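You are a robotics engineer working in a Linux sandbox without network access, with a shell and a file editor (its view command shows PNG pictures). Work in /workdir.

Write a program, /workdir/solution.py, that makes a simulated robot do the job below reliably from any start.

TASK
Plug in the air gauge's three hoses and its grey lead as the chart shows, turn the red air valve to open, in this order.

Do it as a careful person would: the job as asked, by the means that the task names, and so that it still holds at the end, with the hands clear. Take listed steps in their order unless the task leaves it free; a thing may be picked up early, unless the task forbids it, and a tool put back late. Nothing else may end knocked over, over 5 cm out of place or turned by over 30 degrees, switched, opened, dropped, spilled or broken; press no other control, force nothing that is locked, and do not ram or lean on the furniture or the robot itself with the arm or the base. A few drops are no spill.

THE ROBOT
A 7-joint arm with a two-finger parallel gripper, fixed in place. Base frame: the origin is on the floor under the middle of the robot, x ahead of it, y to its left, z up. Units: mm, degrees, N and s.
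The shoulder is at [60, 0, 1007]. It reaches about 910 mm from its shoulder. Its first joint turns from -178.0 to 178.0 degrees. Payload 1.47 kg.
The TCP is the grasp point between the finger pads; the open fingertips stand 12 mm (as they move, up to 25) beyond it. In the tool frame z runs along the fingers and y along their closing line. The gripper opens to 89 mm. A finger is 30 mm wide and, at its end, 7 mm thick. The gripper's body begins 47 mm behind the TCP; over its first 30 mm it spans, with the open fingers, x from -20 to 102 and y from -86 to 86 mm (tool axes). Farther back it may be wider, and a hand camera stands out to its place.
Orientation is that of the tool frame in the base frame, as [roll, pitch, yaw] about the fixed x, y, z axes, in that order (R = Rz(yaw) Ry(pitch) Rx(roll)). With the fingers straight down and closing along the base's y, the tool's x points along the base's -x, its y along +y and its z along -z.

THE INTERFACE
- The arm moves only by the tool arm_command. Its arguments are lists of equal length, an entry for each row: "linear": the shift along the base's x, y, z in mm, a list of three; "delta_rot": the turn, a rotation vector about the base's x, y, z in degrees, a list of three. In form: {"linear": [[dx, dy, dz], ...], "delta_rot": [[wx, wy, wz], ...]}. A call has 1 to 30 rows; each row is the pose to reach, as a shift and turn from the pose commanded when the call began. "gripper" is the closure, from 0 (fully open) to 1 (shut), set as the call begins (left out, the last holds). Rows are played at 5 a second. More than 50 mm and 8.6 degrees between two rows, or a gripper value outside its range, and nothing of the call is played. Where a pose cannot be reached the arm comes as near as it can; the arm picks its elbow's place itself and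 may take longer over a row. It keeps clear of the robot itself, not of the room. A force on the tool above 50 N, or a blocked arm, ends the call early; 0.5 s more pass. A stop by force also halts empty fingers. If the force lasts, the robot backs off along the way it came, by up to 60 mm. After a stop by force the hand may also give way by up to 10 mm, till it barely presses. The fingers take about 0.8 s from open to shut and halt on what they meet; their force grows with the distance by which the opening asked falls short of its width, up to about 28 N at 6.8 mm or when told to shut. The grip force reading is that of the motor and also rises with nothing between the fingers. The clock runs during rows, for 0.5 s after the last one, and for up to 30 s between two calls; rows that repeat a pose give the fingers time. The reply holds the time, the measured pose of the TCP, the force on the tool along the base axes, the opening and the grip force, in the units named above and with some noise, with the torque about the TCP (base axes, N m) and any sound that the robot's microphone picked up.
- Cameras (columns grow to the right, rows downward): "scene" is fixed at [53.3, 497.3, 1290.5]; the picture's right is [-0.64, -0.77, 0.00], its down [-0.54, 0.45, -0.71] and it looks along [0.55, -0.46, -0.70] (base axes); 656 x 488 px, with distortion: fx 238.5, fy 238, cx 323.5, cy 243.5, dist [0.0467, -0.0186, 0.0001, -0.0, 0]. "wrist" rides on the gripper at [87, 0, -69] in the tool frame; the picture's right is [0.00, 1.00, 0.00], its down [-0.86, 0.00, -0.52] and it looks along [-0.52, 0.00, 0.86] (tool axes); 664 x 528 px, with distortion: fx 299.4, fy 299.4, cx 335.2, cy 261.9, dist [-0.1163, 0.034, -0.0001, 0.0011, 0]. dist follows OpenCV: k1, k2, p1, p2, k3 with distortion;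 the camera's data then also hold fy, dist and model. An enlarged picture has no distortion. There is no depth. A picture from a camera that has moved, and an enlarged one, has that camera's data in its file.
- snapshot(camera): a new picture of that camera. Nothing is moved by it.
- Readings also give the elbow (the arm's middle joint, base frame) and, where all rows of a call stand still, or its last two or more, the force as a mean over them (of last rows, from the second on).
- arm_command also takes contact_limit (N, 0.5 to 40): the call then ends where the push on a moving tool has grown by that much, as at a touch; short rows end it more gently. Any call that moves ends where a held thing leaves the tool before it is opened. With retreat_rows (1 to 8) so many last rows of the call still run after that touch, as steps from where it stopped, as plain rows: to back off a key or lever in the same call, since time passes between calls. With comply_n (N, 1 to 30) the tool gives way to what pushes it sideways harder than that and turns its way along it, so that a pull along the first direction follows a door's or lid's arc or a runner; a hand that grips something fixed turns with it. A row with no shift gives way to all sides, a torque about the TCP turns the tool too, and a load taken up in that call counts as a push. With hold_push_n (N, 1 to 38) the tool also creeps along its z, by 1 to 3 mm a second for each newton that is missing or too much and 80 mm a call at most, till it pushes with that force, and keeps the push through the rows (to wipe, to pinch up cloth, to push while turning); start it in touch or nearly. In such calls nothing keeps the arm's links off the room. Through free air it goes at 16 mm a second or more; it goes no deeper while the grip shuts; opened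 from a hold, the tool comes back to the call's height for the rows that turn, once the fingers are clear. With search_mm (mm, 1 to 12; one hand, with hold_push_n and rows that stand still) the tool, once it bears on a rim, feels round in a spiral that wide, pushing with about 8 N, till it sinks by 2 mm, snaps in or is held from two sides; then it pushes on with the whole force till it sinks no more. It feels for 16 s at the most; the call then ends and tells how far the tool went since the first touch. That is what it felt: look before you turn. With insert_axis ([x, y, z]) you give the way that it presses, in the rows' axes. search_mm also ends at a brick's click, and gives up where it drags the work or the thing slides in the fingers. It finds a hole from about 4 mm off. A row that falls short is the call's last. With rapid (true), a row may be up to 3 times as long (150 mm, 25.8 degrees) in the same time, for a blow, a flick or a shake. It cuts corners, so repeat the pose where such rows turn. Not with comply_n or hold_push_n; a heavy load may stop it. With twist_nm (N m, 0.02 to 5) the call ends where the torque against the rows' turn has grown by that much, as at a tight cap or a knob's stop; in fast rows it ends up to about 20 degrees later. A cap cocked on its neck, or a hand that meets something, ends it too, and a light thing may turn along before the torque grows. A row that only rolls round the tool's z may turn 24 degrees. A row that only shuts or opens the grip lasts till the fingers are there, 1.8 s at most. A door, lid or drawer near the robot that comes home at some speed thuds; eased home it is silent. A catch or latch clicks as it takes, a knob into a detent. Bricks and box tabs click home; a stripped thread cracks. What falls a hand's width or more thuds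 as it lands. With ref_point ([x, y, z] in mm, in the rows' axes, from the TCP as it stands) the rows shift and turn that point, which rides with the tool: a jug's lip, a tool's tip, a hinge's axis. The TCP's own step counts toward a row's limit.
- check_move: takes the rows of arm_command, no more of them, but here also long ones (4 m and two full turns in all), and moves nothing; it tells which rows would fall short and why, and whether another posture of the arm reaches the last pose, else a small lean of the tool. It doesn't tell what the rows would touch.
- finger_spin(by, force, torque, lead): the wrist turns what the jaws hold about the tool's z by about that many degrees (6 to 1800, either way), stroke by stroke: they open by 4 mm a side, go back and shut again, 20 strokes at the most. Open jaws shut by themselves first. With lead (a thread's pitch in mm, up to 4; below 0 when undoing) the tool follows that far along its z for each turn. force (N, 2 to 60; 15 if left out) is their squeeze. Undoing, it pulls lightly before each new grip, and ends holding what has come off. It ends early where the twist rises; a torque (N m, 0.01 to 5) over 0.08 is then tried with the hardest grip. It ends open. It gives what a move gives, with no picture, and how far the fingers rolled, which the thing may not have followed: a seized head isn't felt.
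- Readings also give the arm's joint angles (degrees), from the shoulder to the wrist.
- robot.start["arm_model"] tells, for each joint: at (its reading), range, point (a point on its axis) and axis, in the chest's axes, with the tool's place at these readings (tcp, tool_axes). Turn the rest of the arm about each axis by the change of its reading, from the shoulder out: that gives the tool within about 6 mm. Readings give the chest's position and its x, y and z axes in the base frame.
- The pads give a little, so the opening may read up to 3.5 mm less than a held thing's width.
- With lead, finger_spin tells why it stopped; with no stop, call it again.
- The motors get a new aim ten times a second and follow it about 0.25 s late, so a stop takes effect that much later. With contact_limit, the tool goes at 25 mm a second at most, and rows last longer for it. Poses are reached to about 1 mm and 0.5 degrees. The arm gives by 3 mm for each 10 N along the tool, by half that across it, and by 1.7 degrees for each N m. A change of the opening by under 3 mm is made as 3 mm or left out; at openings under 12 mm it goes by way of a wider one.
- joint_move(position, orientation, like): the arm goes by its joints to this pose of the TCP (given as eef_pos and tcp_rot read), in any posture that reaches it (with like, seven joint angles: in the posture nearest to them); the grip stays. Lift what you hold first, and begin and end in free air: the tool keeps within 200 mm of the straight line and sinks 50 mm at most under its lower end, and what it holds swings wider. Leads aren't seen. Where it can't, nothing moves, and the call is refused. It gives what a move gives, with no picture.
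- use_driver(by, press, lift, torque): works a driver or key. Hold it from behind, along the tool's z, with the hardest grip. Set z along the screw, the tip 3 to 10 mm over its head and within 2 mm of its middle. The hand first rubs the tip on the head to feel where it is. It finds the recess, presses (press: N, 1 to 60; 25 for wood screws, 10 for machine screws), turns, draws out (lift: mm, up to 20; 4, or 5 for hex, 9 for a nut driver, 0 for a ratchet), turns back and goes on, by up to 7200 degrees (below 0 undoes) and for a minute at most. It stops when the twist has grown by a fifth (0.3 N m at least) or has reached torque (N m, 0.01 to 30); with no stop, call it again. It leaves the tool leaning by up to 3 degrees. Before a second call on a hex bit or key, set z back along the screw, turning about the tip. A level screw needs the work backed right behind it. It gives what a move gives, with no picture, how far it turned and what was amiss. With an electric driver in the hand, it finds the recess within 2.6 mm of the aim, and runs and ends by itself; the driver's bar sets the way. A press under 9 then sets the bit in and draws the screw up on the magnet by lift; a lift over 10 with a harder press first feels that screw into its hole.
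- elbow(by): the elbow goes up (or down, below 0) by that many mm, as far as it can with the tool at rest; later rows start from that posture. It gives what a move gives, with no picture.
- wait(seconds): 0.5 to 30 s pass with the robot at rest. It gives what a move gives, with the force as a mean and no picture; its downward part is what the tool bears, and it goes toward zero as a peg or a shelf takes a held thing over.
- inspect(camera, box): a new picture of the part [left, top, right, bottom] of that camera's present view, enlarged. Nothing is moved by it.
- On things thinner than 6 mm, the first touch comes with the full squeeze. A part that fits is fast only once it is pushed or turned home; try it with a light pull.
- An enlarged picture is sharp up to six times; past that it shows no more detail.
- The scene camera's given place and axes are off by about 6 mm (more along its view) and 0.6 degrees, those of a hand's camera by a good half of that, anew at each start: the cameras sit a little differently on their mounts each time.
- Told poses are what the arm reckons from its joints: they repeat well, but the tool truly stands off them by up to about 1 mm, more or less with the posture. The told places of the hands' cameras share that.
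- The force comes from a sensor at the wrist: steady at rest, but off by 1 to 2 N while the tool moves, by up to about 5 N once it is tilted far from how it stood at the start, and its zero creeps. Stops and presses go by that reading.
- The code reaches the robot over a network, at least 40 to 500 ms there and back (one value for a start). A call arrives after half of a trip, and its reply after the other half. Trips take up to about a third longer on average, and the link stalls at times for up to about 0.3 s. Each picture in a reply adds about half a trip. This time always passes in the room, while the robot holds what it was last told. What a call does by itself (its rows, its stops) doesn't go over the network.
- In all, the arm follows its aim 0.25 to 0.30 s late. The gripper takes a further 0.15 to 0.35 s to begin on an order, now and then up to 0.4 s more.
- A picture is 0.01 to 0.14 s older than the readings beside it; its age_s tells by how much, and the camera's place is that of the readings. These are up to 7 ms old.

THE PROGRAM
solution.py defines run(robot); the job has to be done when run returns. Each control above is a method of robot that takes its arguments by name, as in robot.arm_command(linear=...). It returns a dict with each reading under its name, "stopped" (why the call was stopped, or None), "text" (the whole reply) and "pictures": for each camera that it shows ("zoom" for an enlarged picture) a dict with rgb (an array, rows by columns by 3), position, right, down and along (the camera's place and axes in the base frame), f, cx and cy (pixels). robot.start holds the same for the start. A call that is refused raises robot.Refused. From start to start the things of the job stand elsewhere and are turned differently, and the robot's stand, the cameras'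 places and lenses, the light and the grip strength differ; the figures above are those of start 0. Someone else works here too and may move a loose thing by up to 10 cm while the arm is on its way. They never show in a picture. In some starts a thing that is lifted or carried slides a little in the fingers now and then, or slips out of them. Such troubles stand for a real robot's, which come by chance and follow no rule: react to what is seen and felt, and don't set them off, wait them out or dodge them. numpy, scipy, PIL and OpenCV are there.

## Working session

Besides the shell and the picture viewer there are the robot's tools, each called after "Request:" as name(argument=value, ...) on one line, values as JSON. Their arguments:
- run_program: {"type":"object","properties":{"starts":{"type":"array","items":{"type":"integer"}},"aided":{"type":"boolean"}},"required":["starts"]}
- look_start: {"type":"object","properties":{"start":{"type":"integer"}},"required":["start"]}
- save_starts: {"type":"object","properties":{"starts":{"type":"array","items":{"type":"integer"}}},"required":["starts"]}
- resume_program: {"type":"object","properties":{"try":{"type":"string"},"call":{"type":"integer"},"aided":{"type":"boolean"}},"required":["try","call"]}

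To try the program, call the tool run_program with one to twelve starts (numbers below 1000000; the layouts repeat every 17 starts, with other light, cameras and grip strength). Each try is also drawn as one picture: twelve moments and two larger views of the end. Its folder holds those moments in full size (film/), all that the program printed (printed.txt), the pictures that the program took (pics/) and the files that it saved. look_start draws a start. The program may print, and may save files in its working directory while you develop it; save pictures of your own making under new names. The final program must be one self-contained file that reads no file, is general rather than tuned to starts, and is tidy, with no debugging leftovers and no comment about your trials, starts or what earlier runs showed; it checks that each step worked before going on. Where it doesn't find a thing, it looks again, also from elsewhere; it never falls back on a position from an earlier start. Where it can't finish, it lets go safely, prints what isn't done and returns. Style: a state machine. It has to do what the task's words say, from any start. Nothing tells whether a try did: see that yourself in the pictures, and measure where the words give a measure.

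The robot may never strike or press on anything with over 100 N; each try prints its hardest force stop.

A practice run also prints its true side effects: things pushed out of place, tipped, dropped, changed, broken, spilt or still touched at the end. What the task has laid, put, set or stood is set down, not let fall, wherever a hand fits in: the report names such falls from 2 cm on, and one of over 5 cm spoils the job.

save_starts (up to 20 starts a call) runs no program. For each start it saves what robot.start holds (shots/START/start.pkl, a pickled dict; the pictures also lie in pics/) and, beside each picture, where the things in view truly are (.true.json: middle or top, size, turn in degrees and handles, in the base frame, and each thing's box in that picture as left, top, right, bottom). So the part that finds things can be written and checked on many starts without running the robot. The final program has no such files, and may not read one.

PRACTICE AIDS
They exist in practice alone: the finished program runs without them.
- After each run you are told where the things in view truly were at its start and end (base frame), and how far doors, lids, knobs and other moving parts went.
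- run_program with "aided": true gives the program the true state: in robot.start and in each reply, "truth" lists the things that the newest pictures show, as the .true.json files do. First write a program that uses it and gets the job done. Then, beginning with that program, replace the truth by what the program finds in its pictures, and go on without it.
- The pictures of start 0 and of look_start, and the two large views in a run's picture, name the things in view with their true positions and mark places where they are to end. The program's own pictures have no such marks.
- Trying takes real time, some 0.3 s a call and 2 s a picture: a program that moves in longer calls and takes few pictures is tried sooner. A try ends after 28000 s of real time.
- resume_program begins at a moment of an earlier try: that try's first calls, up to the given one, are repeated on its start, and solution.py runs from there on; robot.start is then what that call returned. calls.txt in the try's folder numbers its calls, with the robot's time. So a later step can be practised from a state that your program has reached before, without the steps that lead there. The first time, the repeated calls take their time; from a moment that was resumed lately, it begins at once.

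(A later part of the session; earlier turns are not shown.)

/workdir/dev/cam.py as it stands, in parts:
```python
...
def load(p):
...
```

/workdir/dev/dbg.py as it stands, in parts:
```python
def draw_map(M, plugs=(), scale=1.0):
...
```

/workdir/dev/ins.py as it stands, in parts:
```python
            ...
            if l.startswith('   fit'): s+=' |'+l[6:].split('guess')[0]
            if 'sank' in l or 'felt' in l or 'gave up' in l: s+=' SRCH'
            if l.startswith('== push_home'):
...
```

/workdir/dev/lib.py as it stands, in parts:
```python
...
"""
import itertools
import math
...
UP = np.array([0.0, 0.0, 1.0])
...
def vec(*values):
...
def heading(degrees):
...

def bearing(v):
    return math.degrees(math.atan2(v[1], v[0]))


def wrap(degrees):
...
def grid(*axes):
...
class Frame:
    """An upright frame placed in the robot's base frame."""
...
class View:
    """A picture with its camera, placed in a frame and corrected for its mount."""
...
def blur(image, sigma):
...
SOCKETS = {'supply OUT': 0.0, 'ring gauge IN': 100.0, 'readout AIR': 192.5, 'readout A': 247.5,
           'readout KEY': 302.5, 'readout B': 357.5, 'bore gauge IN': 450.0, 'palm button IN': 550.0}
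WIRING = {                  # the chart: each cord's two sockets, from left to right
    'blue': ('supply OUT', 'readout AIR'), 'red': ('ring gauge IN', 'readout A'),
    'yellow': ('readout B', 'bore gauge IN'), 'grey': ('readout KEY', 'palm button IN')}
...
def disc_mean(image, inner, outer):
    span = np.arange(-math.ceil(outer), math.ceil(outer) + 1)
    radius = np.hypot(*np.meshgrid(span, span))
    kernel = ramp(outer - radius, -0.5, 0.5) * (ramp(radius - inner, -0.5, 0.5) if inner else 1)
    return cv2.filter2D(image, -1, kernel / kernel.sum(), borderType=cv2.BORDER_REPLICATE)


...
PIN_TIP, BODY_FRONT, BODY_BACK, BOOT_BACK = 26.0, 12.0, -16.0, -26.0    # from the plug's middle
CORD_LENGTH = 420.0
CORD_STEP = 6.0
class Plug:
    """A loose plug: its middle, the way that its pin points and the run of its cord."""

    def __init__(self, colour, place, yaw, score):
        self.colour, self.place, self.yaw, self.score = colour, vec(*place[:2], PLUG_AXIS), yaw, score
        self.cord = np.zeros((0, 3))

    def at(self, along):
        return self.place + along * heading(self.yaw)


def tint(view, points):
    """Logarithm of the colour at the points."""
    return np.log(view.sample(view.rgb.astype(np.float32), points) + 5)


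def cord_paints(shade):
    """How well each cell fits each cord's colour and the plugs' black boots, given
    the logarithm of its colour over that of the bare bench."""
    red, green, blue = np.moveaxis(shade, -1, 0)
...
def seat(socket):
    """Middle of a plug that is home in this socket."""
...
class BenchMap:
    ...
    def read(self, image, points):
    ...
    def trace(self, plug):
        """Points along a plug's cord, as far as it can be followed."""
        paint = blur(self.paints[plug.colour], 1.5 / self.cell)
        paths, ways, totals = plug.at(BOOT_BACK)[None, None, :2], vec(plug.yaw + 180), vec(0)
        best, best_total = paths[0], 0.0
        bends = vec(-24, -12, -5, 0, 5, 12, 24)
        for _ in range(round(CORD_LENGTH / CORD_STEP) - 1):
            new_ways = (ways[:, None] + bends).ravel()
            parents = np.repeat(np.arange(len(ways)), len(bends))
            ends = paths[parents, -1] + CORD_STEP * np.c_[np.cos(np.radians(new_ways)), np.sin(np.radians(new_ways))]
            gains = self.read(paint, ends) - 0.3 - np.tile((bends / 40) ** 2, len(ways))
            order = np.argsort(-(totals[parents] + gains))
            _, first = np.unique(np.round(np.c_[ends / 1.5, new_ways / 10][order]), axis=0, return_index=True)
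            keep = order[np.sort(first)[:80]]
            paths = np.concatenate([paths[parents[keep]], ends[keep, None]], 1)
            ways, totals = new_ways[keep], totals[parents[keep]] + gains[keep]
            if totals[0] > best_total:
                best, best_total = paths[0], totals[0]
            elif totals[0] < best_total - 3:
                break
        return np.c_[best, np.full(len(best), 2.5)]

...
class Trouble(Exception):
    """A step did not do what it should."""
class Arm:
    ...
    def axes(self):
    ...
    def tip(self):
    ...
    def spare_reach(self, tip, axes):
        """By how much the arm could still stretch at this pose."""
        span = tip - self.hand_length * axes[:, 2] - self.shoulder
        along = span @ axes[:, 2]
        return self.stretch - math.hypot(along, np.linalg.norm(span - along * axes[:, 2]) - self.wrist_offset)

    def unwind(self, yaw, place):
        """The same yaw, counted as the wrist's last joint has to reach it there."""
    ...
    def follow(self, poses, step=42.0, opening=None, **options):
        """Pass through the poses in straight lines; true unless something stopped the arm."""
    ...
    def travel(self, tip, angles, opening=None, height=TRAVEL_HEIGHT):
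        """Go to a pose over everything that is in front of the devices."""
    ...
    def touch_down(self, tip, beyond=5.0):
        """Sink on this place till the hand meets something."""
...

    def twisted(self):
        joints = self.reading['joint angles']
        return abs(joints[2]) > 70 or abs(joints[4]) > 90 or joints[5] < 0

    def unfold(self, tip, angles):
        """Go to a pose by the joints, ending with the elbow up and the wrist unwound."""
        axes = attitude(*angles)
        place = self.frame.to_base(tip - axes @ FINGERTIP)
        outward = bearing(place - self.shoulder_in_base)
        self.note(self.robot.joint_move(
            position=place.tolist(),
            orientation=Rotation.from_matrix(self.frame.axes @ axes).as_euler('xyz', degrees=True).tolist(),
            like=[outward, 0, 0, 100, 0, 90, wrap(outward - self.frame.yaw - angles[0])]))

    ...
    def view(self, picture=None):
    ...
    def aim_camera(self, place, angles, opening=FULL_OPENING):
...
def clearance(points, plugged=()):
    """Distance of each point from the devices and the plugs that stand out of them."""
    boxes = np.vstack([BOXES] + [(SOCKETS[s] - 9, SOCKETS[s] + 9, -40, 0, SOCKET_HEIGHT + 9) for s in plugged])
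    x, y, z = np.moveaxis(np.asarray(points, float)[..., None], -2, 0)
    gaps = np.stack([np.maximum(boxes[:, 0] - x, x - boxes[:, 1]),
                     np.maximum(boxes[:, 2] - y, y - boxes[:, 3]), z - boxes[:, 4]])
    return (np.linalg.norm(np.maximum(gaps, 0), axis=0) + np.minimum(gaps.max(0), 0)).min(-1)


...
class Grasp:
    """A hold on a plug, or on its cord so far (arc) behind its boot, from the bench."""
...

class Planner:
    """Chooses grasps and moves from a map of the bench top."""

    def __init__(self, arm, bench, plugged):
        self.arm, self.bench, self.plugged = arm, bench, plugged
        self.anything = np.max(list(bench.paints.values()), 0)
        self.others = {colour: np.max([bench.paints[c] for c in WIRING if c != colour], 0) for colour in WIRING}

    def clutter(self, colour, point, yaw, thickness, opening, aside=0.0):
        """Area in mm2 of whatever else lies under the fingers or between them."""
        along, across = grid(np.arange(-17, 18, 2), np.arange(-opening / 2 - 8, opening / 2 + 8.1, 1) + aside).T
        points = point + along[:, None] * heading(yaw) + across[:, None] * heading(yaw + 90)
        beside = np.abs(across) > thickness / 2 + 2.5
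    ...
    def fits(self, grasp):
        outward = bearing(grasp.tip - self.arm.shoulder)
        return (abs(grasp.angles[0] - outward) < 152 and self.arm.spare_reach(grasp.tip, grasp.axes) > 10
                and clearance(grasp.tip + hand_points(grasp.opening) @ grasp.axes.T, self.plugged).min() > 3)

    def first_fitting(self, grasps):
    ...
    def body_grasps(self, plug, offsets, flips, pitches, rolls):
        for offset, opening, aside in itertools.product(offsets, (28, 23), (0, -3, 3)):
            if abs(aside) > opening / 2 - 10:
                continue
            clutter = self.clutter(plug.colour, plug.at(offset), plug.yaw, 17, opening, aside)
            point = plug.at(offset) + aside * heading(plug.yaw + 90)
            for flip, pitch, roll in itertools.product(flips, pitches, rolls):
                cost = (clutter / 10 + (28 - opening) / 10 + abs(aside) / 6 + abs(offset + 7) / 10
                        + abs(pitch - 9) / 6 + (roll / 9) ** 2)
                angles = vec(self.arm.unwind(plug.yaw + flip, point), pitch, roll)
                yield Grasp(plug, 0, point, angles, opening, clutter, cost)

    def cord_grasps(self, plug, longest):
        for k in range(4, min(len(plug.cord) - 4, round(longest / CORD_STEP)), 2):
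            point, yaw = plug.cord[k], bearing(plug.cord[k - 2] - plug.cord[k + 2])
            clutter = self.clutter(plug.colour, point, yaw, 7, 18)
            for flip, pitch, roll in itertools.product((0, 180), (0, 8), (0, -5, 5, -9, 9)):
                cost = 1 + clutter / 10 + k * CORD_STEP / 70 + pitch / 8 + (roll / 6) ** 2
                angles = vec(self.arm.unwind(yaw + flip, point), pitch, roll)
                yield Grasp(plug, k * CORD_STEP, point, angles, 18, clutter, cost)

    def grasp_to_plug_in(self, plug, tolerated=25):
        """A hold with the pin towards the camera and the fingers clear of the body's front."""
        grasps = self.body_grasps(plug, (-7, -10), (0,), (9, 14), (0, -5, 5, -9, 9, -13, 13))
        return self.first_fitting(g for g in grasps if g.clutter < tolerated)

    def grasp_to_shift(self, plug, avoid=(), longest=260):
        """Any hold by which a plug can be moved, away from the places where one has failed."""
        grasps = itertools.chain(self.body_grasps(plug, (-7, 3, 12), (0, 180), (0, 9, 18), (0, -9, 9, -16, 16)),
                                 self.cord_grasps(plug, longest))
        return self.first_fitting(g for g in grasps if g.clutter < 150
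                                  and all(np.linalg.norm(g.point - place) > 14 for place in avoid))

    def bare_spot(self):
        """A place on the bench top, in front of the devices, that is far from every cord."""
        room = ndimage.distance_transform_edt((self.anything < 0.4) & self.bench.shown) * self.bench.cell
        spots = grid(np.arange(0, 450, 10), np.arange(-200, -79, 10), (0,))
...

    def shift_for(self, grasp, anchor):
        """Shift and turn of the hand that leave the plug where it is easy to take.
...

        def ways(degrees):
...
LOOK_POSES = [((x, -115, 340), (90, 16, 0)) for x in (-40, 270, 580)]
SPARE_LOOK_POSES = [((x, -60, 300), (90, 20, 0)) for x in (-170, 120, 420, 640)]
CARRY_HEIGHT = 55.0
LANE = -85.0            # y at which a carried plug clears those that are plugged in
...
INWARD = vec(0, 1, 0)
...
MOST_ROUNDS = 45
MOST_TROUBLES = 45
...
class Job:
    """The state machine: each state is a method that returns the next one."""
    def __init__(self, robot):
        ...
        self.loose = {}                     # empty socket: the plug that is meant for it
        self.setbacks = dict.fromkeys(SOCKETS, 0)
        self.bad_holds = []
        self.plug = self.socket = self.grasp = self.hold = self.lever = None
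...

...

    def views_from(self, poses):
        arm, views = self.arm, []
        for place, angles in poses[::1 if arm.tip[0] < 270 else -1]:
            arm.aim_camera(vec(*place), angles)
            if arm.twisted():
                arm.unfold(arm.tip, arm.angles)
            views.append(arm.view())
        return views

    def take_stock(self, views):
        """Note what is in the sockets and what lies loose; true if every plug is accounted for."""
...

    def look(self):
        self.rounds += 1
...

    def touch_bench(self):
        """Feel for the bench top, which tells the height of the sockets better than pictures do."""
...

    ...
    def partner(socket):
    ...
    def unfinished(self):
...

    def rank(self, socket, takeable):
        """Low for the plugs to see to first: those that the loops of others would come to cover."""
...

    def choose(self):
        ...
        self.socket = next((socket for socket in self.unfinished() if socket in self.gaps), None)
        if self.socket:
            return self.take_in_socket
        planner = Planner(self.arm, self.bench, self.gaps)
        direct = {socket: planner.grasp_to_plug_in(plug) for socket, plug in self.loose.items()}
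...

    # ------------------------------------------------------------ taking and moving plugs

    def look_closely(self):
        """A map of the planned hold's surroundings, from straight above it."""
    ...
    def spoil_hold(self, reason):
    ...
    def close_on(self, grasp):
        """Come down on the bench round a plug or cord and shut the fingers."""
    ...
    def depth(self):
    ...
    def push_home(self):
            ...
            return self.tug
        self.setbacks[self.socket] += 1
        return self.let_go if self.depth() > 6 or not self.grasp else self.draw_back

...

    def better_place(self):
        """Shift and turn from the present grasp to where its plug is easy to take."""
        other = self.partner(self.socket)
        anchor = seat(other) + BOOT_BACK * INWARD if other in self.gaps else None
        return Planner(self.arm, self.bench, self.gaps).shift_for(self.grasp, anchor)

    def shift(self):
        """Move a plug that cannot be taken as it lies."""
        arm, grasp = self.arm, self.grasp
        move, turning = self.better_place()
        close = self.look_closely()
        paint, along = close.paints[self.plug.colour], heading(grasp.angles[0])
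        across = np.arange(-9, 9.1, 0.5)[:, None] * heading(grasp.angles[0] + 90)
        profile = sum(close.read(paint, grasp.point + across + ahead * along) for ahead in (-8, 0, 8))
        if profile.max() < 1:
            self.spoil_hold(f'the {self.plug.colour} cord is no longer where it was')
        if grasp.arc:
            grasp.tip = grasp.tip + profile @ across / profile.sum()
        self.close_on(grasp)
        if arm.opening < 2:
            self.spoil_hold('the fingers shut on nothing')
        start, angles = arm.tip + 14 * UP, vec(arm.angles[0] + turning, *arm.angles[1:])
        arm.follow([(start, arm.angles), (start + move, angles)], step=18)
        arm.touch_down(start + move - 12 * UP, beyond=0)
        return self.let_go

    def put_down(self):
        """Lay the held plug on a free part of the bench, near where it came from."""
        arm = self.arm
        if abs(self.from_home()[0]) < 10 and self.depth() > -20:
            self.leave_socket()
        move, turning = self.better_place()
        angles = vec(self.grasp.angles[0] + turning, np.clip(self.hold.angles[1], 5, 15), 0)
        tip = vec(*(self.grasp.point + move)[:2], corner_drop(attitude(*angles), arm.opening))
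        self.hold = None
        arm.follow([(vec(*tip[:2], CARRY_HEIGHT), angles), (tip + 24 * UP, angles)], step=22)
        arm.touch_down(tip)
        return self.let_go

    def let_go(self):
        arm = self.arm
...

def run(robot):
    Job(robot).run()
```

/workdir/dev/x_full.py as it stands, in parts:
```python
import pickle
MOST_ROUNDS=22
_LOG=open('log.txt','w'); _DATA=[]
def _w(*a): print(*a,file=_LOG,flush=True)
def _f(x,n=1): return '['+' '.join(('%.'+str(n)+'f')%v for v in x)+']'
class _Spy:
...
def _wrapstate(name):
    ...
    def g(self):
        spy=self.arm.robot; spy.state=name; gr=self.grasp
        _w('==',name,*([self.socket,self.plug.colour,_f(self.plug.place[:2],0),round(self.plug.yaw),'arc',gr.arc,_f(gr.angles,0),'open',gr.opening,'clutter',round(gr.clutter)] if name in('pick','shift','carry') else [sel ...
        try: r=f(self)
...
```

View /tmp/m.png

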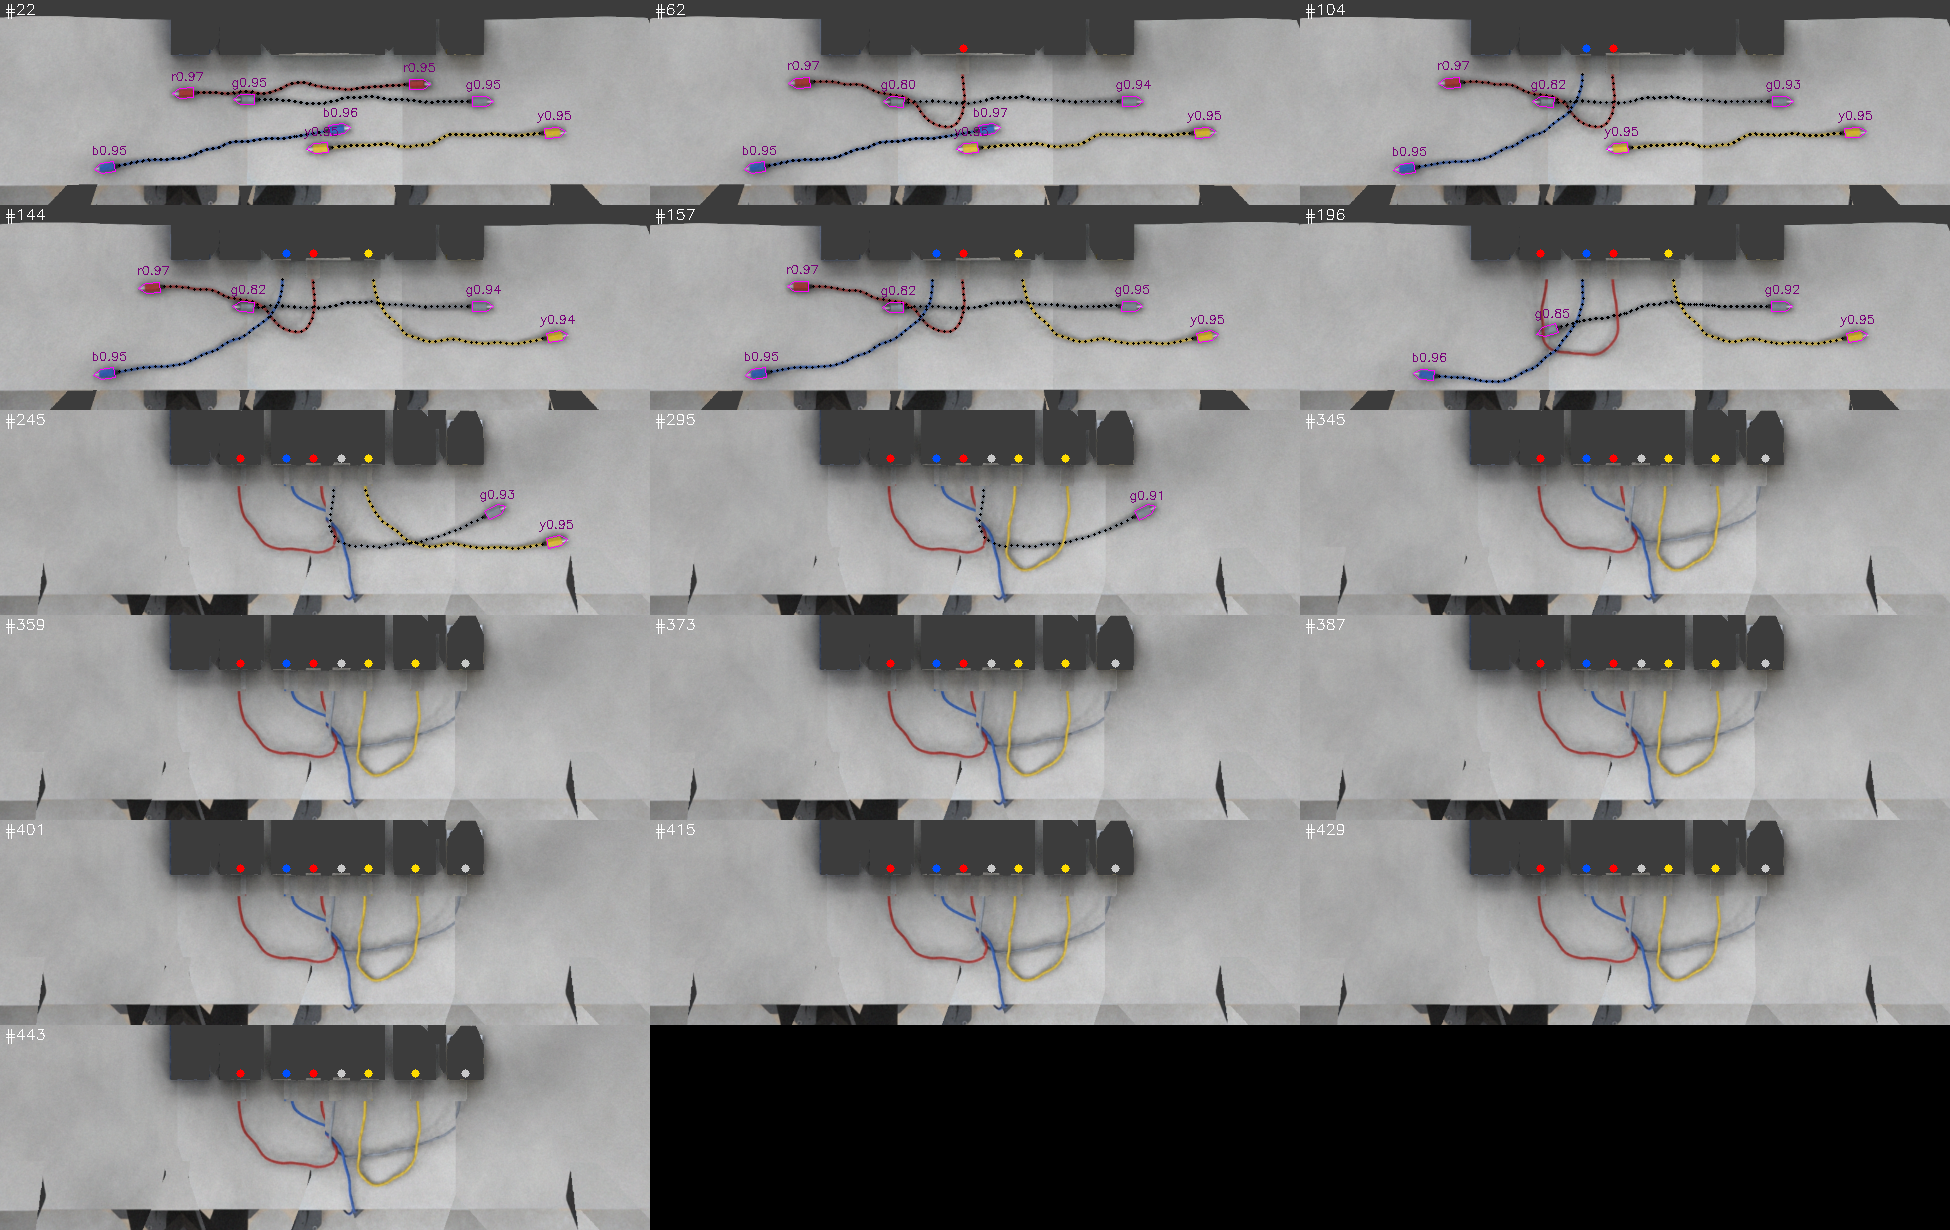

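```bash
cd /workdir && sed -n 1,48p runs/014_start1/log.txt | cut -c1-200; sed -n 1,30p runs/014_start1/calls.txt | cut -c1-150; python3 -c "
import pickle
for s in (0,1,3,6):
    d=pickle.load(open(f'runs/014_start{s}/data.pkl','rb')); print(s,d[-1]['shoulder'].round())"
```

```text
== find_bench
== survey
  #1 t5 [200.0 -159.7 220.2] [90.2 10.0 0.2] F [0.2 0.6 0.5] w 88.8  J [26 24 62 -51] 
  #2 t9 [85.3 -103.4 100.8] [179.7 21.8 -18.2] F [-0.0 0.1 -0.1] w 88.8  J [6 47 41 -152] 
  #4 t14 [139.9 -140.4 93.9] [90.0 24.5 -0.1] F [0.2 0.1 -0.3] w 88.8  J [27 58 21 -65] 
  #6 t18 [70.7 -112.1 100.6] [0.0 19.7 14.3] F [-0.1 -0.1 -0.1] w 88.8  J [77 56 42 60] 
  #8 t22 [434.6 -103.0 101.0] [0.1 22.0 17.8] F [-0.2 0.1 -0.2] w 88.8  J [121 55 12 5] 
  #10 t26 [490.9 -145.0 110.1] [77.5 39.1 2.2] F [-0.1 0.1 -0.5] w 88.8  J [90 106 89 -109]  out of reach, approached as far as the arm can: row 14 (row 14: joint 
  #12 t28 [329.4 -149.4 88.9] [89.8 34.3 0.4] F [0.2 -0.2 0.1] w 88.8  J [81 101 90 -116] 
  #14 t33 [398.5 -126.9 106.8] [159.8 14.8 -18.0] F [0.0 0.0 0.1] w 88.8  J [103 64 66 -171] 
== look
  #16 t36 [473.3 -144.5 159.5] [129.8 15.1 -10.1] F [-0.2 0.0 0.1] w 88.8  J [90 72 85 -143]  out of reach, approached as far as the arm can: row 6 (row 6: joint 1 
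  #17 t40 [473.8 -144.7 159.3] [129.8 15.1 -10.1] F [-0.1 0.2 0.0] w 88.8  J [-32 31 54 -122] 
  #19 t43 [269.6 -173.1 225.6] [89.9 16.0 -0.0] F [-0.1 0.1 0.0] w 88.8  J [-16 3 54 -46] 
  #21 t46 [-40.4 -171.9 225.7] [90.0 16.0 0.0] F [-0.2 0.2 0.2] w 88.8  J [22 21 63 -4] 
   edge -261.25 gaps [] {'supply OUT': ('[-37 -155]', -177, 0.96), 'readout AIR': ('[428 -133]', 3, 0.98), 'ring gauge IN': ('[-78 -117]', -174, 0.97), 'readout A': ('[385 -66]', 4, 0.96), 'readout B'
== touch_bench
  #23 t49 [130.8 -200.5 26.5] [89.9 9.0 0.1] F [-0.3 0.2 0.1] w 16.3  J [0 12 19 -34] 
  #24 t51 [130.6 -200.2 26.7] [90.0 9.0 0.1] F [-0.2 0.2 0.1] w 16.3  J [0 12 19 -34] 
  #25 t54 [129.9 -200.4 1.1] [89.9 9.0 0.1] F [0.1 -0.3 0.3] w 16.3  J [-3 16 10 -37] stopped in row 13: the force on the tool changed by as much 
   frame [515.1 24.5 740.3] -89.89 [1.76 -0.04 4.73 -0.08 -0.17 -0.19]
== choose
== pick readout KEY grey [263 -54] 170 arc 0 [169 9 -9] open 28 clutter 2
  #26 t59 [336.0 -55.5 94.9] [169.8 12.0 -4.4] F [0.1 -0.1 0.1] w 27.8  J [-23 24 55 -139] 
  #28 t61 [270.8 -56.8 27.9] [168.2 8.9 -5.3] F [0.1 -0.5 -0.1] w 22.6  J [-19 27 37 -135] 
  #29 t62 [271.0 -56.6 28.2] [168.1 8.9 -5.4] F [0.2 -0.0 0.1] w 22.6  J [-19 27 37 -135] 
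  #30 t65 [270.8 -55.2 3.5] [168.1 8.9 -5.4] F [-0.1 -0.0 0.7] w 22.6  J [-17 30 34 -138] stopped in row 12: the force on the tool changed by as much 
  #31 t68 [270.8 -55.3 3.5] [168.1 8.9 -5.4] F [0.1 -0.1 0.0] w 16.3  J [-17 30 34 -138] 
== carry readout KEY grey [265 -55] 168 arc 0 [168 9 -5] open 23 clutter 25
  #32 t72 [302.3 -91.6 51.0] [90.0 8.8 0.3] F [-0.1 -0.2 -0.4] w 16.3  J [-28 21 30 -56] 
== take_aim
   fit [8.4 0.9 -2.7 14.3 0.3 5.5] 0.64 guess [6.7 -0.0 -2.9] 8.9
== enter
  #34 t75 [301.8 -47.0 35.3] [89.5 14.1 0.0] F [0.0 -0.3 -0.3] w 16.3 d -13.5 e [0.3 -0.0] T [0.03 -0.01 0.00] J [-22 34 24 -64] 
  #35 t76 [301.4 -42.9 35.3] [89.9 13.6 -0.2] F [-0.2 -0.2 -0.3] w 16.3 d -9.4 e [-0.1 -0.1] T [0.02 -0.04 -0.01] J [-23 33 25 -63] 
  #36 t77 [301.2 -38.1 35.4] [89.5 14.1 0.0] F [-0.1 -0.2 -0.2] w 16.3 d -4.6 e [-0.3 0.1] T [0.01 -0.02 -0.01] J [-22 34 25 -63] 
  #37 t79 [301.3 -38.3 35.4] [89.5 14.1 0.0] F [-0.1 -0.1 -0.3] w 16.3 d -4.8 e [-0.2 0.1] T [-0.00 -0.01 0.00] J [-22 34 25 -63] 
  #38 t82 [301.8 -26.8 35.1] [89.7 13.5 0.2] F [-0.1 -3.5 -0.4] w 16.3 d 6.8 e [0.3 -0.4] T [-0.05 -0.04 0.00] J [-22 33 26 -61] 
  #39 t83 [301.8 -26.7 35.1] [89.7 13.5 0.2] F [-0.1 -3.5 -0.4] w 16.3 d 6.9 e [0.3 -0.4] T [-0.05 -0.03 0.00] J [-22 33 26 -61] 
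== push_home
  #40 t84 [301.7 -26.4 35.0] [89.8 13.4 0.3] F [-0.8 -6.0 0.7] w 16.3 d 7.2 e [0.2 -0.5] T [-0.04 -0.01 0.03] J [-22 33 26 -61] 
  #41 t86 [301.7 -25.1 34.9] [89.7 13.6 0.2] F [-1.9 -9.7 2.4] w 16.3 d 8.4 e [0.2 -0.5] T [-0.11 -0.01 0.06] J [-22 33 26 -61] 
  #42 t87 [301.8 -24.6 34.8] [89.5 13.5 0.2] F [-2.1 -13.0 3.6] w 16.3 d 9.0 e [0.4 -0.7] T [-0.12 0.00 0.07] J [-22 33 26 -61] 
  #43 t89 [301.8 -24.4 34.8] [89.3 13.4 -0.3] F [-0.9 -13.7 1.3] w 16.3 d 9.1 e [0.3 -0.7] T [-0.19 -0.02 0.03] J [-22 33 26 -60] 
  #44 t90 [301.6 -20.1 34.6] [89.5 13.9 -0.2] F [1.0 -10.2 -1.5] w 16.3 d 13.4 e [0.1 -0.8] T [-0.23 -0.04 -0.02] J [-22 34 26 -61]  heard: snap
  #45 t92 [301.6 -20.1 34.7] [89.9 13.9 -0.1] F [1.9 -3.5 -4.0] w 16.3 d 13.4 e [0.1 -0.7] T [-0.19 -0.09 -0.07] J [-22 34 26 -61] 
  #46 t93 [301.9 -20.1 34.6] [90.0 14.2 -0.2] F [1.1 -2.3 -2.2] w 16.3 d 13.4 e [0.3 -0.8] T [-0.15 -0.04 -0.03] J [-21 34 26 -62] 
  #47 t94 [301.9 -20.1 34.6] [90.0 14.2 -0.2] F [0.8 -0.7 -2.7] w 16.3 d 13.4 e [0.3 -0.8] T [-0.14 -0.02 -0.03] J [-21 34 26 -62] 
1 4.8 s joint_move
2 9.0 s arm_command
3 9.2 s snapshot
4 13.6 s arm_command
5 13.9 s snapshot
6 18.2 s arm_command
7 18.5 s snapshot
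8 21.8 s arm_command
9 22.1 s snapshot
10 25.9 s arm_command
11 26.2 s snapshot
12 28.3 s arm_command
13 28.6 s snapshot
14 32.6 s arm_command
15 32.9 s snapshot
16 36.1 s arm_command
17 39.9 s joint_move
18 40.2 s snapshot
19 42.7 s arm_command
20 43.0 s snapshot
21 45.7 s arm_command
22 45.9 s snapshot
23 49.2 s arm_command
24 50.6 s arm_command
25 53.9 s arm_command
26 58.6 s arm_command
27 58.9 s snapshot
28 60.7 s arm_command
29 62.1 s arm_command
30 65.3 s arm_command
0 [  70. -522.  267.]
1 [  24. -455.  267.]
3 [  67. -523.  267.]
6 [  35. -563.  267.]
```

```bash
cd /workdir && cp -r dev /tmp/dev_v2 && python3 - <<'E'
import re
def sub(f,a,b,n=1):
    s=open(f).read(); assert s.count(a)>=1,(f,a); open(f,'w').write(s.replace(a,b,n))
def cut(f,a,z,b):
    s=open(f).read(); i=s.index(a); j=s.index(z,i) if z else len(s); open(f,'w').write(s[:i]+b+s[j:])

# ---- plugs
f='dev/p4_plugs.py'
sub(f,'''    """A loose plug: its middle, the way that its pin points and the run of its cord."""

    def __init__(self, colour, place, yaw, score):''','''    """A plug: its middle, the way that its pin points and the run of its cord.
    One that has not been seen, only inferred from its cord, has no score."""

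    def __init__(self, colour, place, yaw, score=0.0):''')
sub(f,'''    def at(self, along):
        return self.place + along * heading(self.yaw)
''','''    def at(self, along):
        return self.place + along * heading(self.yaw)

    def far_end(self):
        """The other plug, as it would lie if the cord ran straight on from where it is lost to view."""
        yaw = bearing(self.cord[-1] - self.cord[-4])
        unseen = np.arange(1, CORD_LENGTH / CORD_STEP - len(self.cord) + 2)[:, None] * CORD_STEP * heading(yaw)
        cord = np.vstack([self.cord, self.cord[-1] + unseen])[::-1]
        plug = Plug(self.colour, cord[0] - BOOT_BACK * heading(yaw), yaw)
        plug.cord = cord
        return plug
''')

# ---- arm
f='dev/p5_arm.py'
cut(f,'    def twisted(self):','    def unfold(','''    def untwist(self):
        """Get the arm out of a wound-up posture, high over the bench."""
        joints = self.reading['joint angles']
        if abs(joints[2]) > 70 or abs(joints[4]) > 90 or joints[5] < 0:
            pose = vec(np.clip(self.tip[0], 100, 300), -180, 220), (90, 10, 0)
            self.travel(*pose)
            self.unfold(*pose)

''')

# ---- planner
f='dev/p6_plan.py'
sub(f,'SOCKETS[s] + 9, -40, 0,','SOCKETS[s] + 9, -55, 0,')
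cut(f,'    def cord_grasps(','    def grasp_to_plug_in','''    def cord_grasps(self, plug):
        aloft = [seat(socket) for socket in WIRING[plug.colour] if socket in self.plugged]
        shown = self.bench.read(self.bench.paints[plug.colour], plug.cord) > 0.4
        for k in range(4, len(plug.cord) - 3, 2):
            point, yaw = plug.cord[k], bearing(plug.cord[k - 2] - plug.cord[k + 2])
            if (not shown[k - 1:k + 2].any() or point[1] < self.bench.edge + 22
                    or any(np.linalg.norm(point - place) < 135 for place in aloft)):
                continue
            clutter = self.clutter(plug.colour, point, yaw, 7, 18)
            for flip, pitch, roll in itertools.product((0, 180), (0, 8), (0, -5, 5, -9, 9)):
                cost = 1 + clutter / 10 + k * CORD_STEP / 70 + pitch / 8 + (roll / 6) ** 2
                angles = vec(self.arm.unwind(yaw + flip, point), pitch, roll)
                yield Grasp(plug, k * CORD_STEP, point, angles, 18, clutter, cost)

''')
cut(f,'    def grasp_to_plug_in','    def bare_spot','''    def grasp_to_plug_in(self, plug, tolerated=25):
        """A hold with the pin towards the camera and the fingers clear of the body's front."""
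        grasps = self.body_grasps(plug, (-7, -10), (0,), (9, 14), (0, -5, 5, -9, 9, -13, 13))
        return self.first_fitting(g for g in grasps if g.clutter < tolerated)

    def grasp_to_shift(self, plug):
        """Any hold by which a plug can be moved."""
        grasps = itertools.chain(self.body_grasps(plug, (-7, 3, 12), (0, 180), (0, 9, 18), (0, -9, 9, -16, 16)),
                                 self.cord_grasps(plug))
        return self.first_fitting(g for g in grasps if g.clutter < 150)

''')
sub(f,'''    """Chooses grasps and moves from a map of the bench top."""

    def __init__(self, arm, bench, plugged):
        self.arm, self.bench, self.plugged = arm, bench, plugged''','''    """Chooses grasps and moves from a map of the bench top, away from where holds have failed."""

    def __init__(self, arm, bench, plugged, bad_holds=()):
        self.arm, self.bench, self.plugged, self.bad_holds = arm, bench, plugged, bad_holds''')
sub(f,'''        return (abs(grasp.angles[0] - outward) < 152 and self.arm.spare_reach(grasp.tip, grasp.axes) > 10
''','''        return (abs(grasp.angles[0] - outward) < 152 and self.arm.spare_reach(grasp.tip, grasp.axes) > 10
                and all(np.linalg.norm(grasp.point - place) > 12 for place in self.bad_holds)
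''')
sub(f,'''        for offset, opening, aside in itertools.product(offsets, (28, 23), (0, -3, 3)):
            if abs(aside) > opening / 2 - 10:''','''        for offset, opening, aside in itertools.product(offsets, (28, 23), (0, -3, 3)):
            if not plug.score or abs(aside) > opening / 2 - 10:''')
cut(f,'    def shift_for(',None,'''    def shift_for(self, grasp, socket, far_end, pull):
        """Shift and turn of the hand that leave the plug for this socket where it is easy to take,
        and draw the far end of its cord along by the length of pull."""
        plug, arm = grasp.plug, self.arm
        moves = grid(np.arange(-300, 301, 12), np.arange(-160, 161, 16), (0, -20, 20, -40, 40, -70, 70))
        shifts, turns = np.c_[moves[:, :2], np.zeros(len(moves))], moves[:, 2]
        hands = grasp.point + shifts
        places, yaws, tails = follow_hand(grasp, shifts, turns)

        def over(x, limit, scale):
            return np.maximum(x - limit, 0) / scale

        def outward(points):
            return np.degrees(np.arctan2(*(points - arm.shoulder).T[1::-1]))

        crowd = blur(self.others[plug.colour], 9 / self.bench.cell)
        cost = np.abs(shifts @ heading(grasp.angles[0] + 90)) / 120 + span(shifts) / 300 + np.abs(turns) / 70
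        cost += sum(self.bench.read(crowd, places + along * headings(yaws)) for along in (-25, -7, 12)) * 8
        room = clearance(places, self.plugged)
        cost += over(-room, -60, 3) + over(-room, -95, 35) + over(places[:, 1], -60, 40)
        cost += over(span(places - arm.shoulder), arm.stretch + 30, 8) + over(-span(places - arm.shoulder), -290, 10)
        cost += over(np.abs(wrap(yaws - outward(places))), 130, 5)
        cost += over(self.bench.edge + 110 - places[:, 1], 0, 40) + over(-places[:, 0], 330, 4)
        for points, margin in ((places, 55), (hands, 35), (tails, 10)):
            cost += over(self.bench.edge + margin - points[:, 1], 0, 4)
        cost += over(np.abs(grasp.angles[0] + turns - outward(hands)), 150, 1)
        cost += over(-clearance(hands, self.plugged), -min(70, clearance(grasp.point, self.plugged)), 1)
        cost += over(-clearance(tails), -15, 10) + over(span(hands - arm.shoulder), arm.stretch + 60, 1)
        drawn = span(hands - far_end) - span(grasp.point - far_end)
        if pull:
            cost += np.abs(drawn - pull) / 12
        else:
            astray = np.abs(places[:, 0] - SOCKETS[socket])
            cost += astray / 400 + over(astray, max(abs(plug.place[0] - SOCKETS[socket]), 20), 30)
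            cost += over(-span(places - plug.place), -30, 3)
        if any(end in self.plugged for end in WIRING[plug.colour]):
            cost += over(drawn, max(CORD_LENGTH - grasp.arc - 40 - span(grasp.point - far_end), 0), 2)
        best = np.argmin(cost)
        return shifts[best], turns[best]
''')
sub(f,'''class Planner:''','''def follow_hand(grasp, shifts, turns):
    """Where the plug, the way that it points and the cord behind the hand come to lie after each of some
    moves.  Near the hand they move with it; farther along the cord, the plug is trailed or pushed."""
    plug, hands = grasp.plug, grasp.point + shifts
    length = span(plug.place - grasp.point)
    pointing = bearing(plug.place - grasp.point) if grasp.arc else plug.yaw
    pushed = np.maximum(shifts @ heading(pointing), 0)[:, None] * heading(pointing)
    trailing = plug.place + pushed - hands
    trailing *= length / np.maximum(span(trailing), 1)[:, None]
    stiff = float(np.interp(grasp.arc, (50, 110, 260), (1, 0.85, 0.45)))
    places = hands + stiff * length * headings(pointing + turns) + (1 - stiff) * trailing
    return places, plug.yaw + stiff * turns, hands - 90 * headings(pointing + turns)


class Planner:''')
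sub('dev/p1_geom.py','''def bearing(v):''','''def headings(degrees):
    return np.c_[np.cos(np.radians(degrees)), np.sin(np.radians(degrees)), np.zeros(len(degrees))]


def span(v):
    """Level length of a vector, or of each of many."""
    return np.hypot(v[..., 0], v[..., 1])


def bearing(v):''')
sub('dev/p1_geom.py','import itertools','import collections\nimport itertools')
sub('dev/p4_plugs.py',"CORD_STEP * np.c_[np.cos(np.radians(new_ways)), np.sin(np.radians(new_ways))]","CORD_STEP * headings(new_ways)[:, :2]")
sub('dev/p5_arm.py','''        span = tip - self.hand_length * axes[:, 2] - self.shoulder
        along = span @ axes[:, 2]
        return self.stretch - math.hypot(along, np.linalg.norm(span - along * axes[:, 2]) - self.wrist_offset)''','''        wrist = tip - self.hand_length * axes[:, 2] - self.shoulder
        along = wrist @ axes[:, 2]
        return self.stretch - math.hypot(along, np.linalg.norm(wrist - along * axes[:, 2]) - self.wrist_offset)''')
sub('dev/p3_survey.py','''    span = np.arange(-math.ceil(outer), math.ceil(outer) + 1)
    radius = np.hypot(*np.meshgrid(span, span))''','''    steps = np.arange(-math.ceil(outer), math.ceil(outer) + 1)
    radius = np.hypot(*np.meshgrid(steps, steps))''')

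# ---- job
f='dev/p7_job.py'
sub(f,'CARRY_HEIGHT = 55.0','''# In this order no plug has to be carried past a socket that another cord hangs from.
INNER_ENDS = ('readout B', 'readout KEY', 'readout AIR', 'readout A')
OUTER_ENDS = ('ring gauge IN', 'supply OUT', 'bore gauge IN', 'palm button IN')
CARRY_HEIGHT = 55.0''')
sub(f,'''        self.setbacks = dict.fromkeys(SOCKETS, 0)
''','''        self.tries = collections.Counter()  # by the kind of chore and its socket
''')
cut(f,'    def views_from','    def take_stock','''    def views_from(self, poses):
        arm, views = self.arm, []
        arm.untwist()
        for place, angles in poses[::1 if arm.tip[0] < 270 else -1]:
            arm.aim_camera(vec(*place), angles)
            views.append(arm.view())
            arm.untwist()
        return views

''')
cut(f,'    def look(self):','    def touch_bench','''    def infer_the_rest(self):
        """Follow the cords of plugs that do not show from their other ends."""
        for colour, sockets in WIRING.items():
            for socket, other in (sockets, sockets[::-1]):
                known = Plug(colour, seat(other), 90) if other in self.gaps else self.loose.get(other)
                if known and socket not in self.gaps and socket not in self.loose:
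                    known.cord = self.bench.trace(known)
                    if len(known.cord) > 5:
                        self.loose[socket] = known.far_end()

    def look(self):
        self.rounds += 1
        views = self.views_from(LOOK_POSES)
        if not self.take_stock(views) and not self.take_stock(views + self.views_from(SPARE_LOOK_POSES)):
            self.infer_the_rest()
        return self.choose if self.touched else self.touch_bench

''')
cut(f,'    def rank(self','    # ------------------------------------------------------------ taking and moving','''    def overshoot(self, socket):
        """How far the inner end of a left-hand hose has to be drawn back to lie before its socket."""
        if socket not in INNER_ENDS[2:] or socket not in self.loose:
            return 0
        beyond = self.loose[socket].place[0] - SOCKETS[socket]
        return beyond if beyond > 28 else 0

    def place_in_queue(self, socket):
        """Inner ends first, unless their cords would bar the way of others; stubborn plugs wait a while."""
        waiting = self.tries['take', socket] // 4 + 2 * (socket == OUTER_ENDS[-1])
        if socket in OUTER_ENDS:
            return waiting, len(SOCKETS) + OUTER_ENDS.index(socket), 0
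        ways = [sorted((plug.place[0], SOCKETS[other])) for other, plug in self.loose.items()
                if other in INNER_ENDS and other != socket]
        return waiting, sum(low - 22 < SOCKETS[socket] < high + 22 for low, high in ways), INNER_ENDS.index(socket)

    def chores(self, planner):
        """What could be done next, the most pressing first: its kind, socket, state and grasp."""
        queue = sorted(self.loose, key=self.place_in_queue)
        plugs = [(socket, self.loose[socket]) for socket in queue]
        for socket, plug in plugs:
            if plug.place[1] < self.bench.edge:
                yield 'haul', socket, self.haul, planner.grasp_to_shift(plug)
        for socket, plug in plugs:
            if self.overshoot(self.partner(socket)) and self.tries['pull', socket] < 3:
                yield 'pull', socket, self.shift, planner.grasp_to_shift(plug)
        for socket, plug in plugs[1:]:
            at_risk = clearance(plug.place) < 45 or plug.place[1] < self.bench.edge + 45
            if at_risk and self.tries['rescue', socket] < 3:
                yield 'rescue', socket, self.shift, planner.grasp_to_shift(plug)
        for socket, plug in plugs:
            yield 'take', socket, self.pick, planner.grasp_to_plug_in(plug)
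            yield 'take', socket, self.shift, planner.grasp_to_shift(plug)

    def choose(self):
        if not self.unfinished():
            return self.report if self.valve_open else self.look_at_valve
        if self.rounds > MOST_ROUNDS or self.troubles > MOST_TROUBLES:
            return self.report
        self.misses = 0
        self.socket = next((socket for socket in self.unfinished() if socket in self.gaps), None)
        if self.socket:
            return self.take_in_socket
        for kind, socket, state, grasp in self.chores(Planner(self.arm, self.bench, self.gaps, self.bad_holds)):
            if grasp:
                self.tries[kind, socket] += 1
                self.socket, self.plug, self.grasp = socket, grasp.plug, grasp
                return state
        self.bad_holds.clear()
        self.troubles += 5
        raise Trouble('no plug is to be had')

''')
sub(f,'''        self.setbacks[self.socket] += 1
        return self.let_go if self.depth() > 6''','''        return self.let_go if self.depth() > 6''')
sub(f,'''        if self.socket:
            self.setbacks[self.socket] += 1
''','')
cut(f,'    def better_place','    def put_down','''    def better_place(self):
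        """Shift and turn from the present grasp to where its plug is easy to take."""
        other = self.partner(self.socket)
        far_end = (seat(other) + BOOT_BACK * INWARD if other in self.gaps
                   else self.loose[other].place if other in self.loose else self.plug.cord[-1])
        planner = Planner(self.arm, self.bench, self.gaps)
        return planner.shift_for(self.grasp, self.socket, far_end, self.overshoot(other))

    def take_hold(self):
        """Grip the plug or cord at the planned place, if it is still there."""
        grasp, close = self.grasp, self.look_closely()
        paint, along = close.paints[self.plug.colour], heading(grasp.angles[0])
        across = np.arange(-9, 9.1, 0.5)[:, None] * heading(grasp.angles[0] + 90)
        profile = sum(close.read(paint, grasp.point + across + ahead * along) for ahead in (-8, 0, 8))
        if profile.max() < 1:
            self.spoil_hold(f'the {self.plug.colour} cord is no longer where it was')
        if grasp.arc:
            grasp.tip = grasp.tip + profile @ across / profile.sum()
        self.close_on(grasp)
        if self.arm.opening < 2:
            self.spoil_hold('the fingers shut on nothing')

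    def shift(self):
        """Move a plug to a better place on the bench."""
        arm = self.arm
        move, turning = self.better_place()
        self.take_hold()
        start, angles = arm.tip + 32 * UP, vec(arm.angles[0] + turning, *arm.angles[1:])
        end = start + move
        off_the_wall = vec(start[0], min(start[1], max(end[1], LANE)), start[2]) if self.gaps else start
        arm.follow([(start, arm.angles), (off_the_wall, arm.angles), (end, angles), (end - 10 * UP, angles)], step=18)
        arm.touch_down(end - 30 * UP, beyond=0)
        return self.let_go

    def haul(self):
        """Lift in a cord that hangs over the bench's edge, and lay it along the bench."""
        arm, grasp, root = self.arm, self.grasp, self.plug.cord[-1]
        self.take_hold()
        start, slack = arm.tip, CORD_LENGTH - grasp.arc - 15
        spot = vec(start[0] + np.clip(root[0] - start[0], -50, 50), self.bench.edge + 120, start[2])
        height = min(grasp.arc + 60, 25 + math.sqrt(max(slack ** 2 - span(spot - root) ** 2, 0)), 210)
        sideways = 175 if SOCKETS[self.socket] < 275 else 5
        turning = np.clip(wrap(sideways - bearing(self.plug.place - start)), -90, 90)
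        outward = bearing(spot - arm.shoulder)
        angles = vec(np.clip(arm.angles[0] + turning, outward - 145, outward + 145), 0, 0)
        arm.follow([((start + spot) / 2 + 0.7 * height * UP, arm.angles), (spot + height * UP, arm.angles),
                    (spot + height * UP, angles), (spot + 25 * UP, angles)], step=16)
        arm.touch_down(spot + 3 * UP, beyond=0)
        return self.let_go

''')
E
python3 - <<'E'
s=open('/workdir/dev/x_full.py').read()
s=s.replace("if name in('pick','shift','carry')","if name in('pick','shift','carry','haul')").replace("MOST_ROUNDS=22","MOST_ROUNDS=26")
s=s.replace("def run(robot):","""_sf=Planner.shift_for
def _sf2(self,g,so,far,pull):
    r=_sf(self,g,so,far,pull); _w('   move',_f(r[0][:2],0),r[1],'pull',round(pull),'expect',_f(follow_hand(g,r[0][None],np.array([r[1]]))[0][0,:2],0)); return r
Planner.shift_for=_sf2
def run(robot):""")
open('/workdir/dev/x_full.py','w').write(s)
s=open('/workdir/dev/ins.py').read()
s=s.replace("            if 'sank' in l","            if l.startswith('   move'): s+=l[2:]\n            if 'sank' in l")
open('/workdir/dev/ins.py','w').write(s)
E
dev/build.sh dbg.py x_full.py; python3 -m pyflakes dev/lib.py; grep -n "twisted\|setbacks" dev/lib.py; cat dev/t_seat.py | head -30
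```

```text
import sys; sys.path.insert(0,'/workdir/dev')
from lib import *
import pickle,glob,cam,os
W={'supply OUT':'blue','readout AIR':'blue','ring gauge IN':'red','readout A':'red','readout B':'yellow','bore gauge IN':'yellow','readout KEY':'grey','palm button IN':'grey'}
rows=[]
for d in sys.argv[1:]:
    D=pickle.load(open(d+'/data.pkl','rb')); Z=sorted(glob.glob(d+'/pics/*.png'),key=lambda f:int(os.path.basename(f).split('_')[0]))[2:]
    L=[(f,i) for f,i in zip(Z,D) if i['state']=='look']
    for k in range(0,len(L)-2,9):
        i=L[k][1]; fr=Frame(*i['frame']); V=[View(cam.load(f),fr,i['mount']) for f,_ in L[k:k+3]]
        M=BenchMap(V,(-60,-200),(610,0),1.0,level=SOCKET_HEIGHT); T=sum((j['truth'] or [] for _,j in L[k:k+3]),[])
        out=[]
        for s,c in W.items():
            poses = vec(*seat(s)[:2], 90) + grid(np.arange(-3, 3.1, 1), np.arange(-16, 4.1, 0.5), (-4, 0, 4))
            g=M.seat_gap(s,c); t=[fr.from_base(t['centre']) for t in T if 'plug' in t['name'] and c in t['name']]; t=[p for p in t if abs(p[0]-SOCKETS[s])<6 and p[2]>30]
            out.append('%s %.2f/%s'%('  - ' if g is None else '%4.1f'%g,M.likeness(c,poses).max(),'%4.1f'%(-12-t[0][1]) if t else '  - '))
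        print(d[-1],' | '.join(out))
python3.13: No module named pyflakes
```

```bash
cd /workdir && cat > dev/t_choose.py <<'E'
import sys,time; sys.path.insert(0,'/workdir/dev')
from lib import *
exec(open('/workdir/dev/dbg.py').read())
import pickle,glob,cam,os,re
def looks(d):
    D=pickle.load(open(d+'/data.pkl','rb')); Z=sorted(glob.glob(d+'/pics/*.png'),key=lambda f:int(os.path.basename(f).split('_')[0]))[2:]
    G=[];last=None
    for f,i in zip(Z,D):
        if i['state']=='look':
            if last is None or last['state']!='look' or len(G[-1])>=7: G.append([])
            G[-1].append((f,i))
        last=i
    return G
def job_at(d,k):
    s=int(re.search(r'start(\d+)',d).group(1))%17
    class R: start=pickle.load(open(f'/workdir/shots/{s}/start.pkl','rb'))
    j=Job(R); g=looks(d)[k]; i=g[0][1]; j.arm.frame=Frame(*i['frame']); j.arm.mount=i['mount']
    V=[View(cam.load(f),j.arm.frame,i['mount']) for f,_ in g]
    if not j.take_stock(V): j.infer_the_rest()
    return j,V,g
if __name__=='__main__':
  ims=[]
  for a in sys.argv[1:]:
    d,k=a.split(':'); t=time.time(); j,V,g=job_at(d,int(k)); t1=time.time()
    try: st=j.choose()
    except Trouble as e: print(a,e); continue
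    t2=time.time(); gr=j.grasp
    mv=j.better_place() if st.__name__=='shift' else None
    print(a,st.__name__,dict(j.tries),gr.point.round(),gr.arc,gr.angles.round(),round(gr.clutter),mv,'t %.1f %.1f %.1f'%(t1-t,t2-t1,time.time()-t2))
    im=draw_map(j.bench,j.loose.values(),0.5); px=lambda p:(int((p[0]+380)*.5),int((110-p[1])*.5))
    cv2.circle(im,px(gr.point),5,(0,160,0),2)
    if mv: cv2.arrowedLine(im,px(gr.point),px(gr.point+mv[0]),(0,160,0),1)
    ims.append(im)
  while len(ims)%3: ims.append(ims[0]*0)
  cv2.imwrite('/tmp/m.png',np.vstack([np.hstack(ims[i:i+3]) for i in range(0,len(ims),3)]))
E
python3 dev/t_choose.py runs/014_start{0,1,3,6}:0 runs/014_start0:{1,2,6,8} runs/014_start6:{1,2,3,13,14}
```

```text
runs/014_start0:0 shift {('pull', 'ring gauge IN'): 1} [ -2. -77.   7.] 0 [182.   9.   0.] 0 (array([-204.,  -16.,    0.]), np.float64(0.0)) t 1.0 0.0 0.0
runs/014_start1:0 shift {('pull', 'ring gauge IN'): 1} [ -71. -116.    7.] 0 [186.   9.   0.] 0 (array([-132.,  -32.,    0.]), np.float64(0.0)) t 1.0 0.0 0.0
runs/014_start3:0 shift {('pull', 'ring gauge IN'): 1} [-146.  -76.    7.] 0 [188.   9.   0.] 0 (array([-60., -16.,   0.]), np.float64(0.0)) t 0.8 0.0 0.0
runs/014_start6:0 shift {('pull', 'ring gauge IN'): 1} [-174. -102.    7.] 0 [185.   9.   0.] 0 (array([-36., -16.,   0.]), np.float64(0.0)) t 0.9 0.0 0.0
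runs/014_start0:1 shift {('pull', 'supply OUT'): 1} [-160. -224.    7.] 0 [189.   9.   0.] 0 (array([-108.,   80.,    0.]), np.float64(0.0)) t 0.9 0.0 0.0
runs/014_start0:2 shift {('rescue', 'supply OUT'): 1} [-160. -227.    7.] 0 [188.   9.   0.] 0 (array([168.,  80.,   0.]), np.float64(0.0)) t 0.8 0.0 0.0
runs/014_start0:6 haul {('haul', 'supply OUT'): 1} [ 321. -236.    2.] 168.0 [-79.   0.   0.] 0 None t 1.1 0.0 0.0
runs/014_start0:8 haul {('haul', 'supply OUT'): 1} [ 321. -237.    2.] 168.0 [-79.   0.   0.] 0 None t 0.9 0.0 0.0
runs/014_start6:1 shift {('pull', 'ring gauge IN'): 1} [-174. -102.    7.] 0 [184.   9.   0.] 0 (array([-36., -16.,   0.]), np.float64(0.0)) t 0.8 0.0 0.0
runs/014_start6:2 shift {('pull', 'ring gauge IN'): 1} [-174. -102.    7.] 0 [185.   9.   0.] 0 (array([-36.,   0.,   0.]), np.float64(0.0)) t 0.9 0.1 0.0
runs/014_start6:3 shift {('pull', 'ring gauge IN'): 1} [-171. -127.    7.] 0 [189.   9.   0.] 0 (array([-36., -16.,   0.]), np.float64(0.0)) t 1.3 0.1 0.0
runs/014_start6:13 no plug is to be had
runs/014_start6:14 no plug is to be had
```

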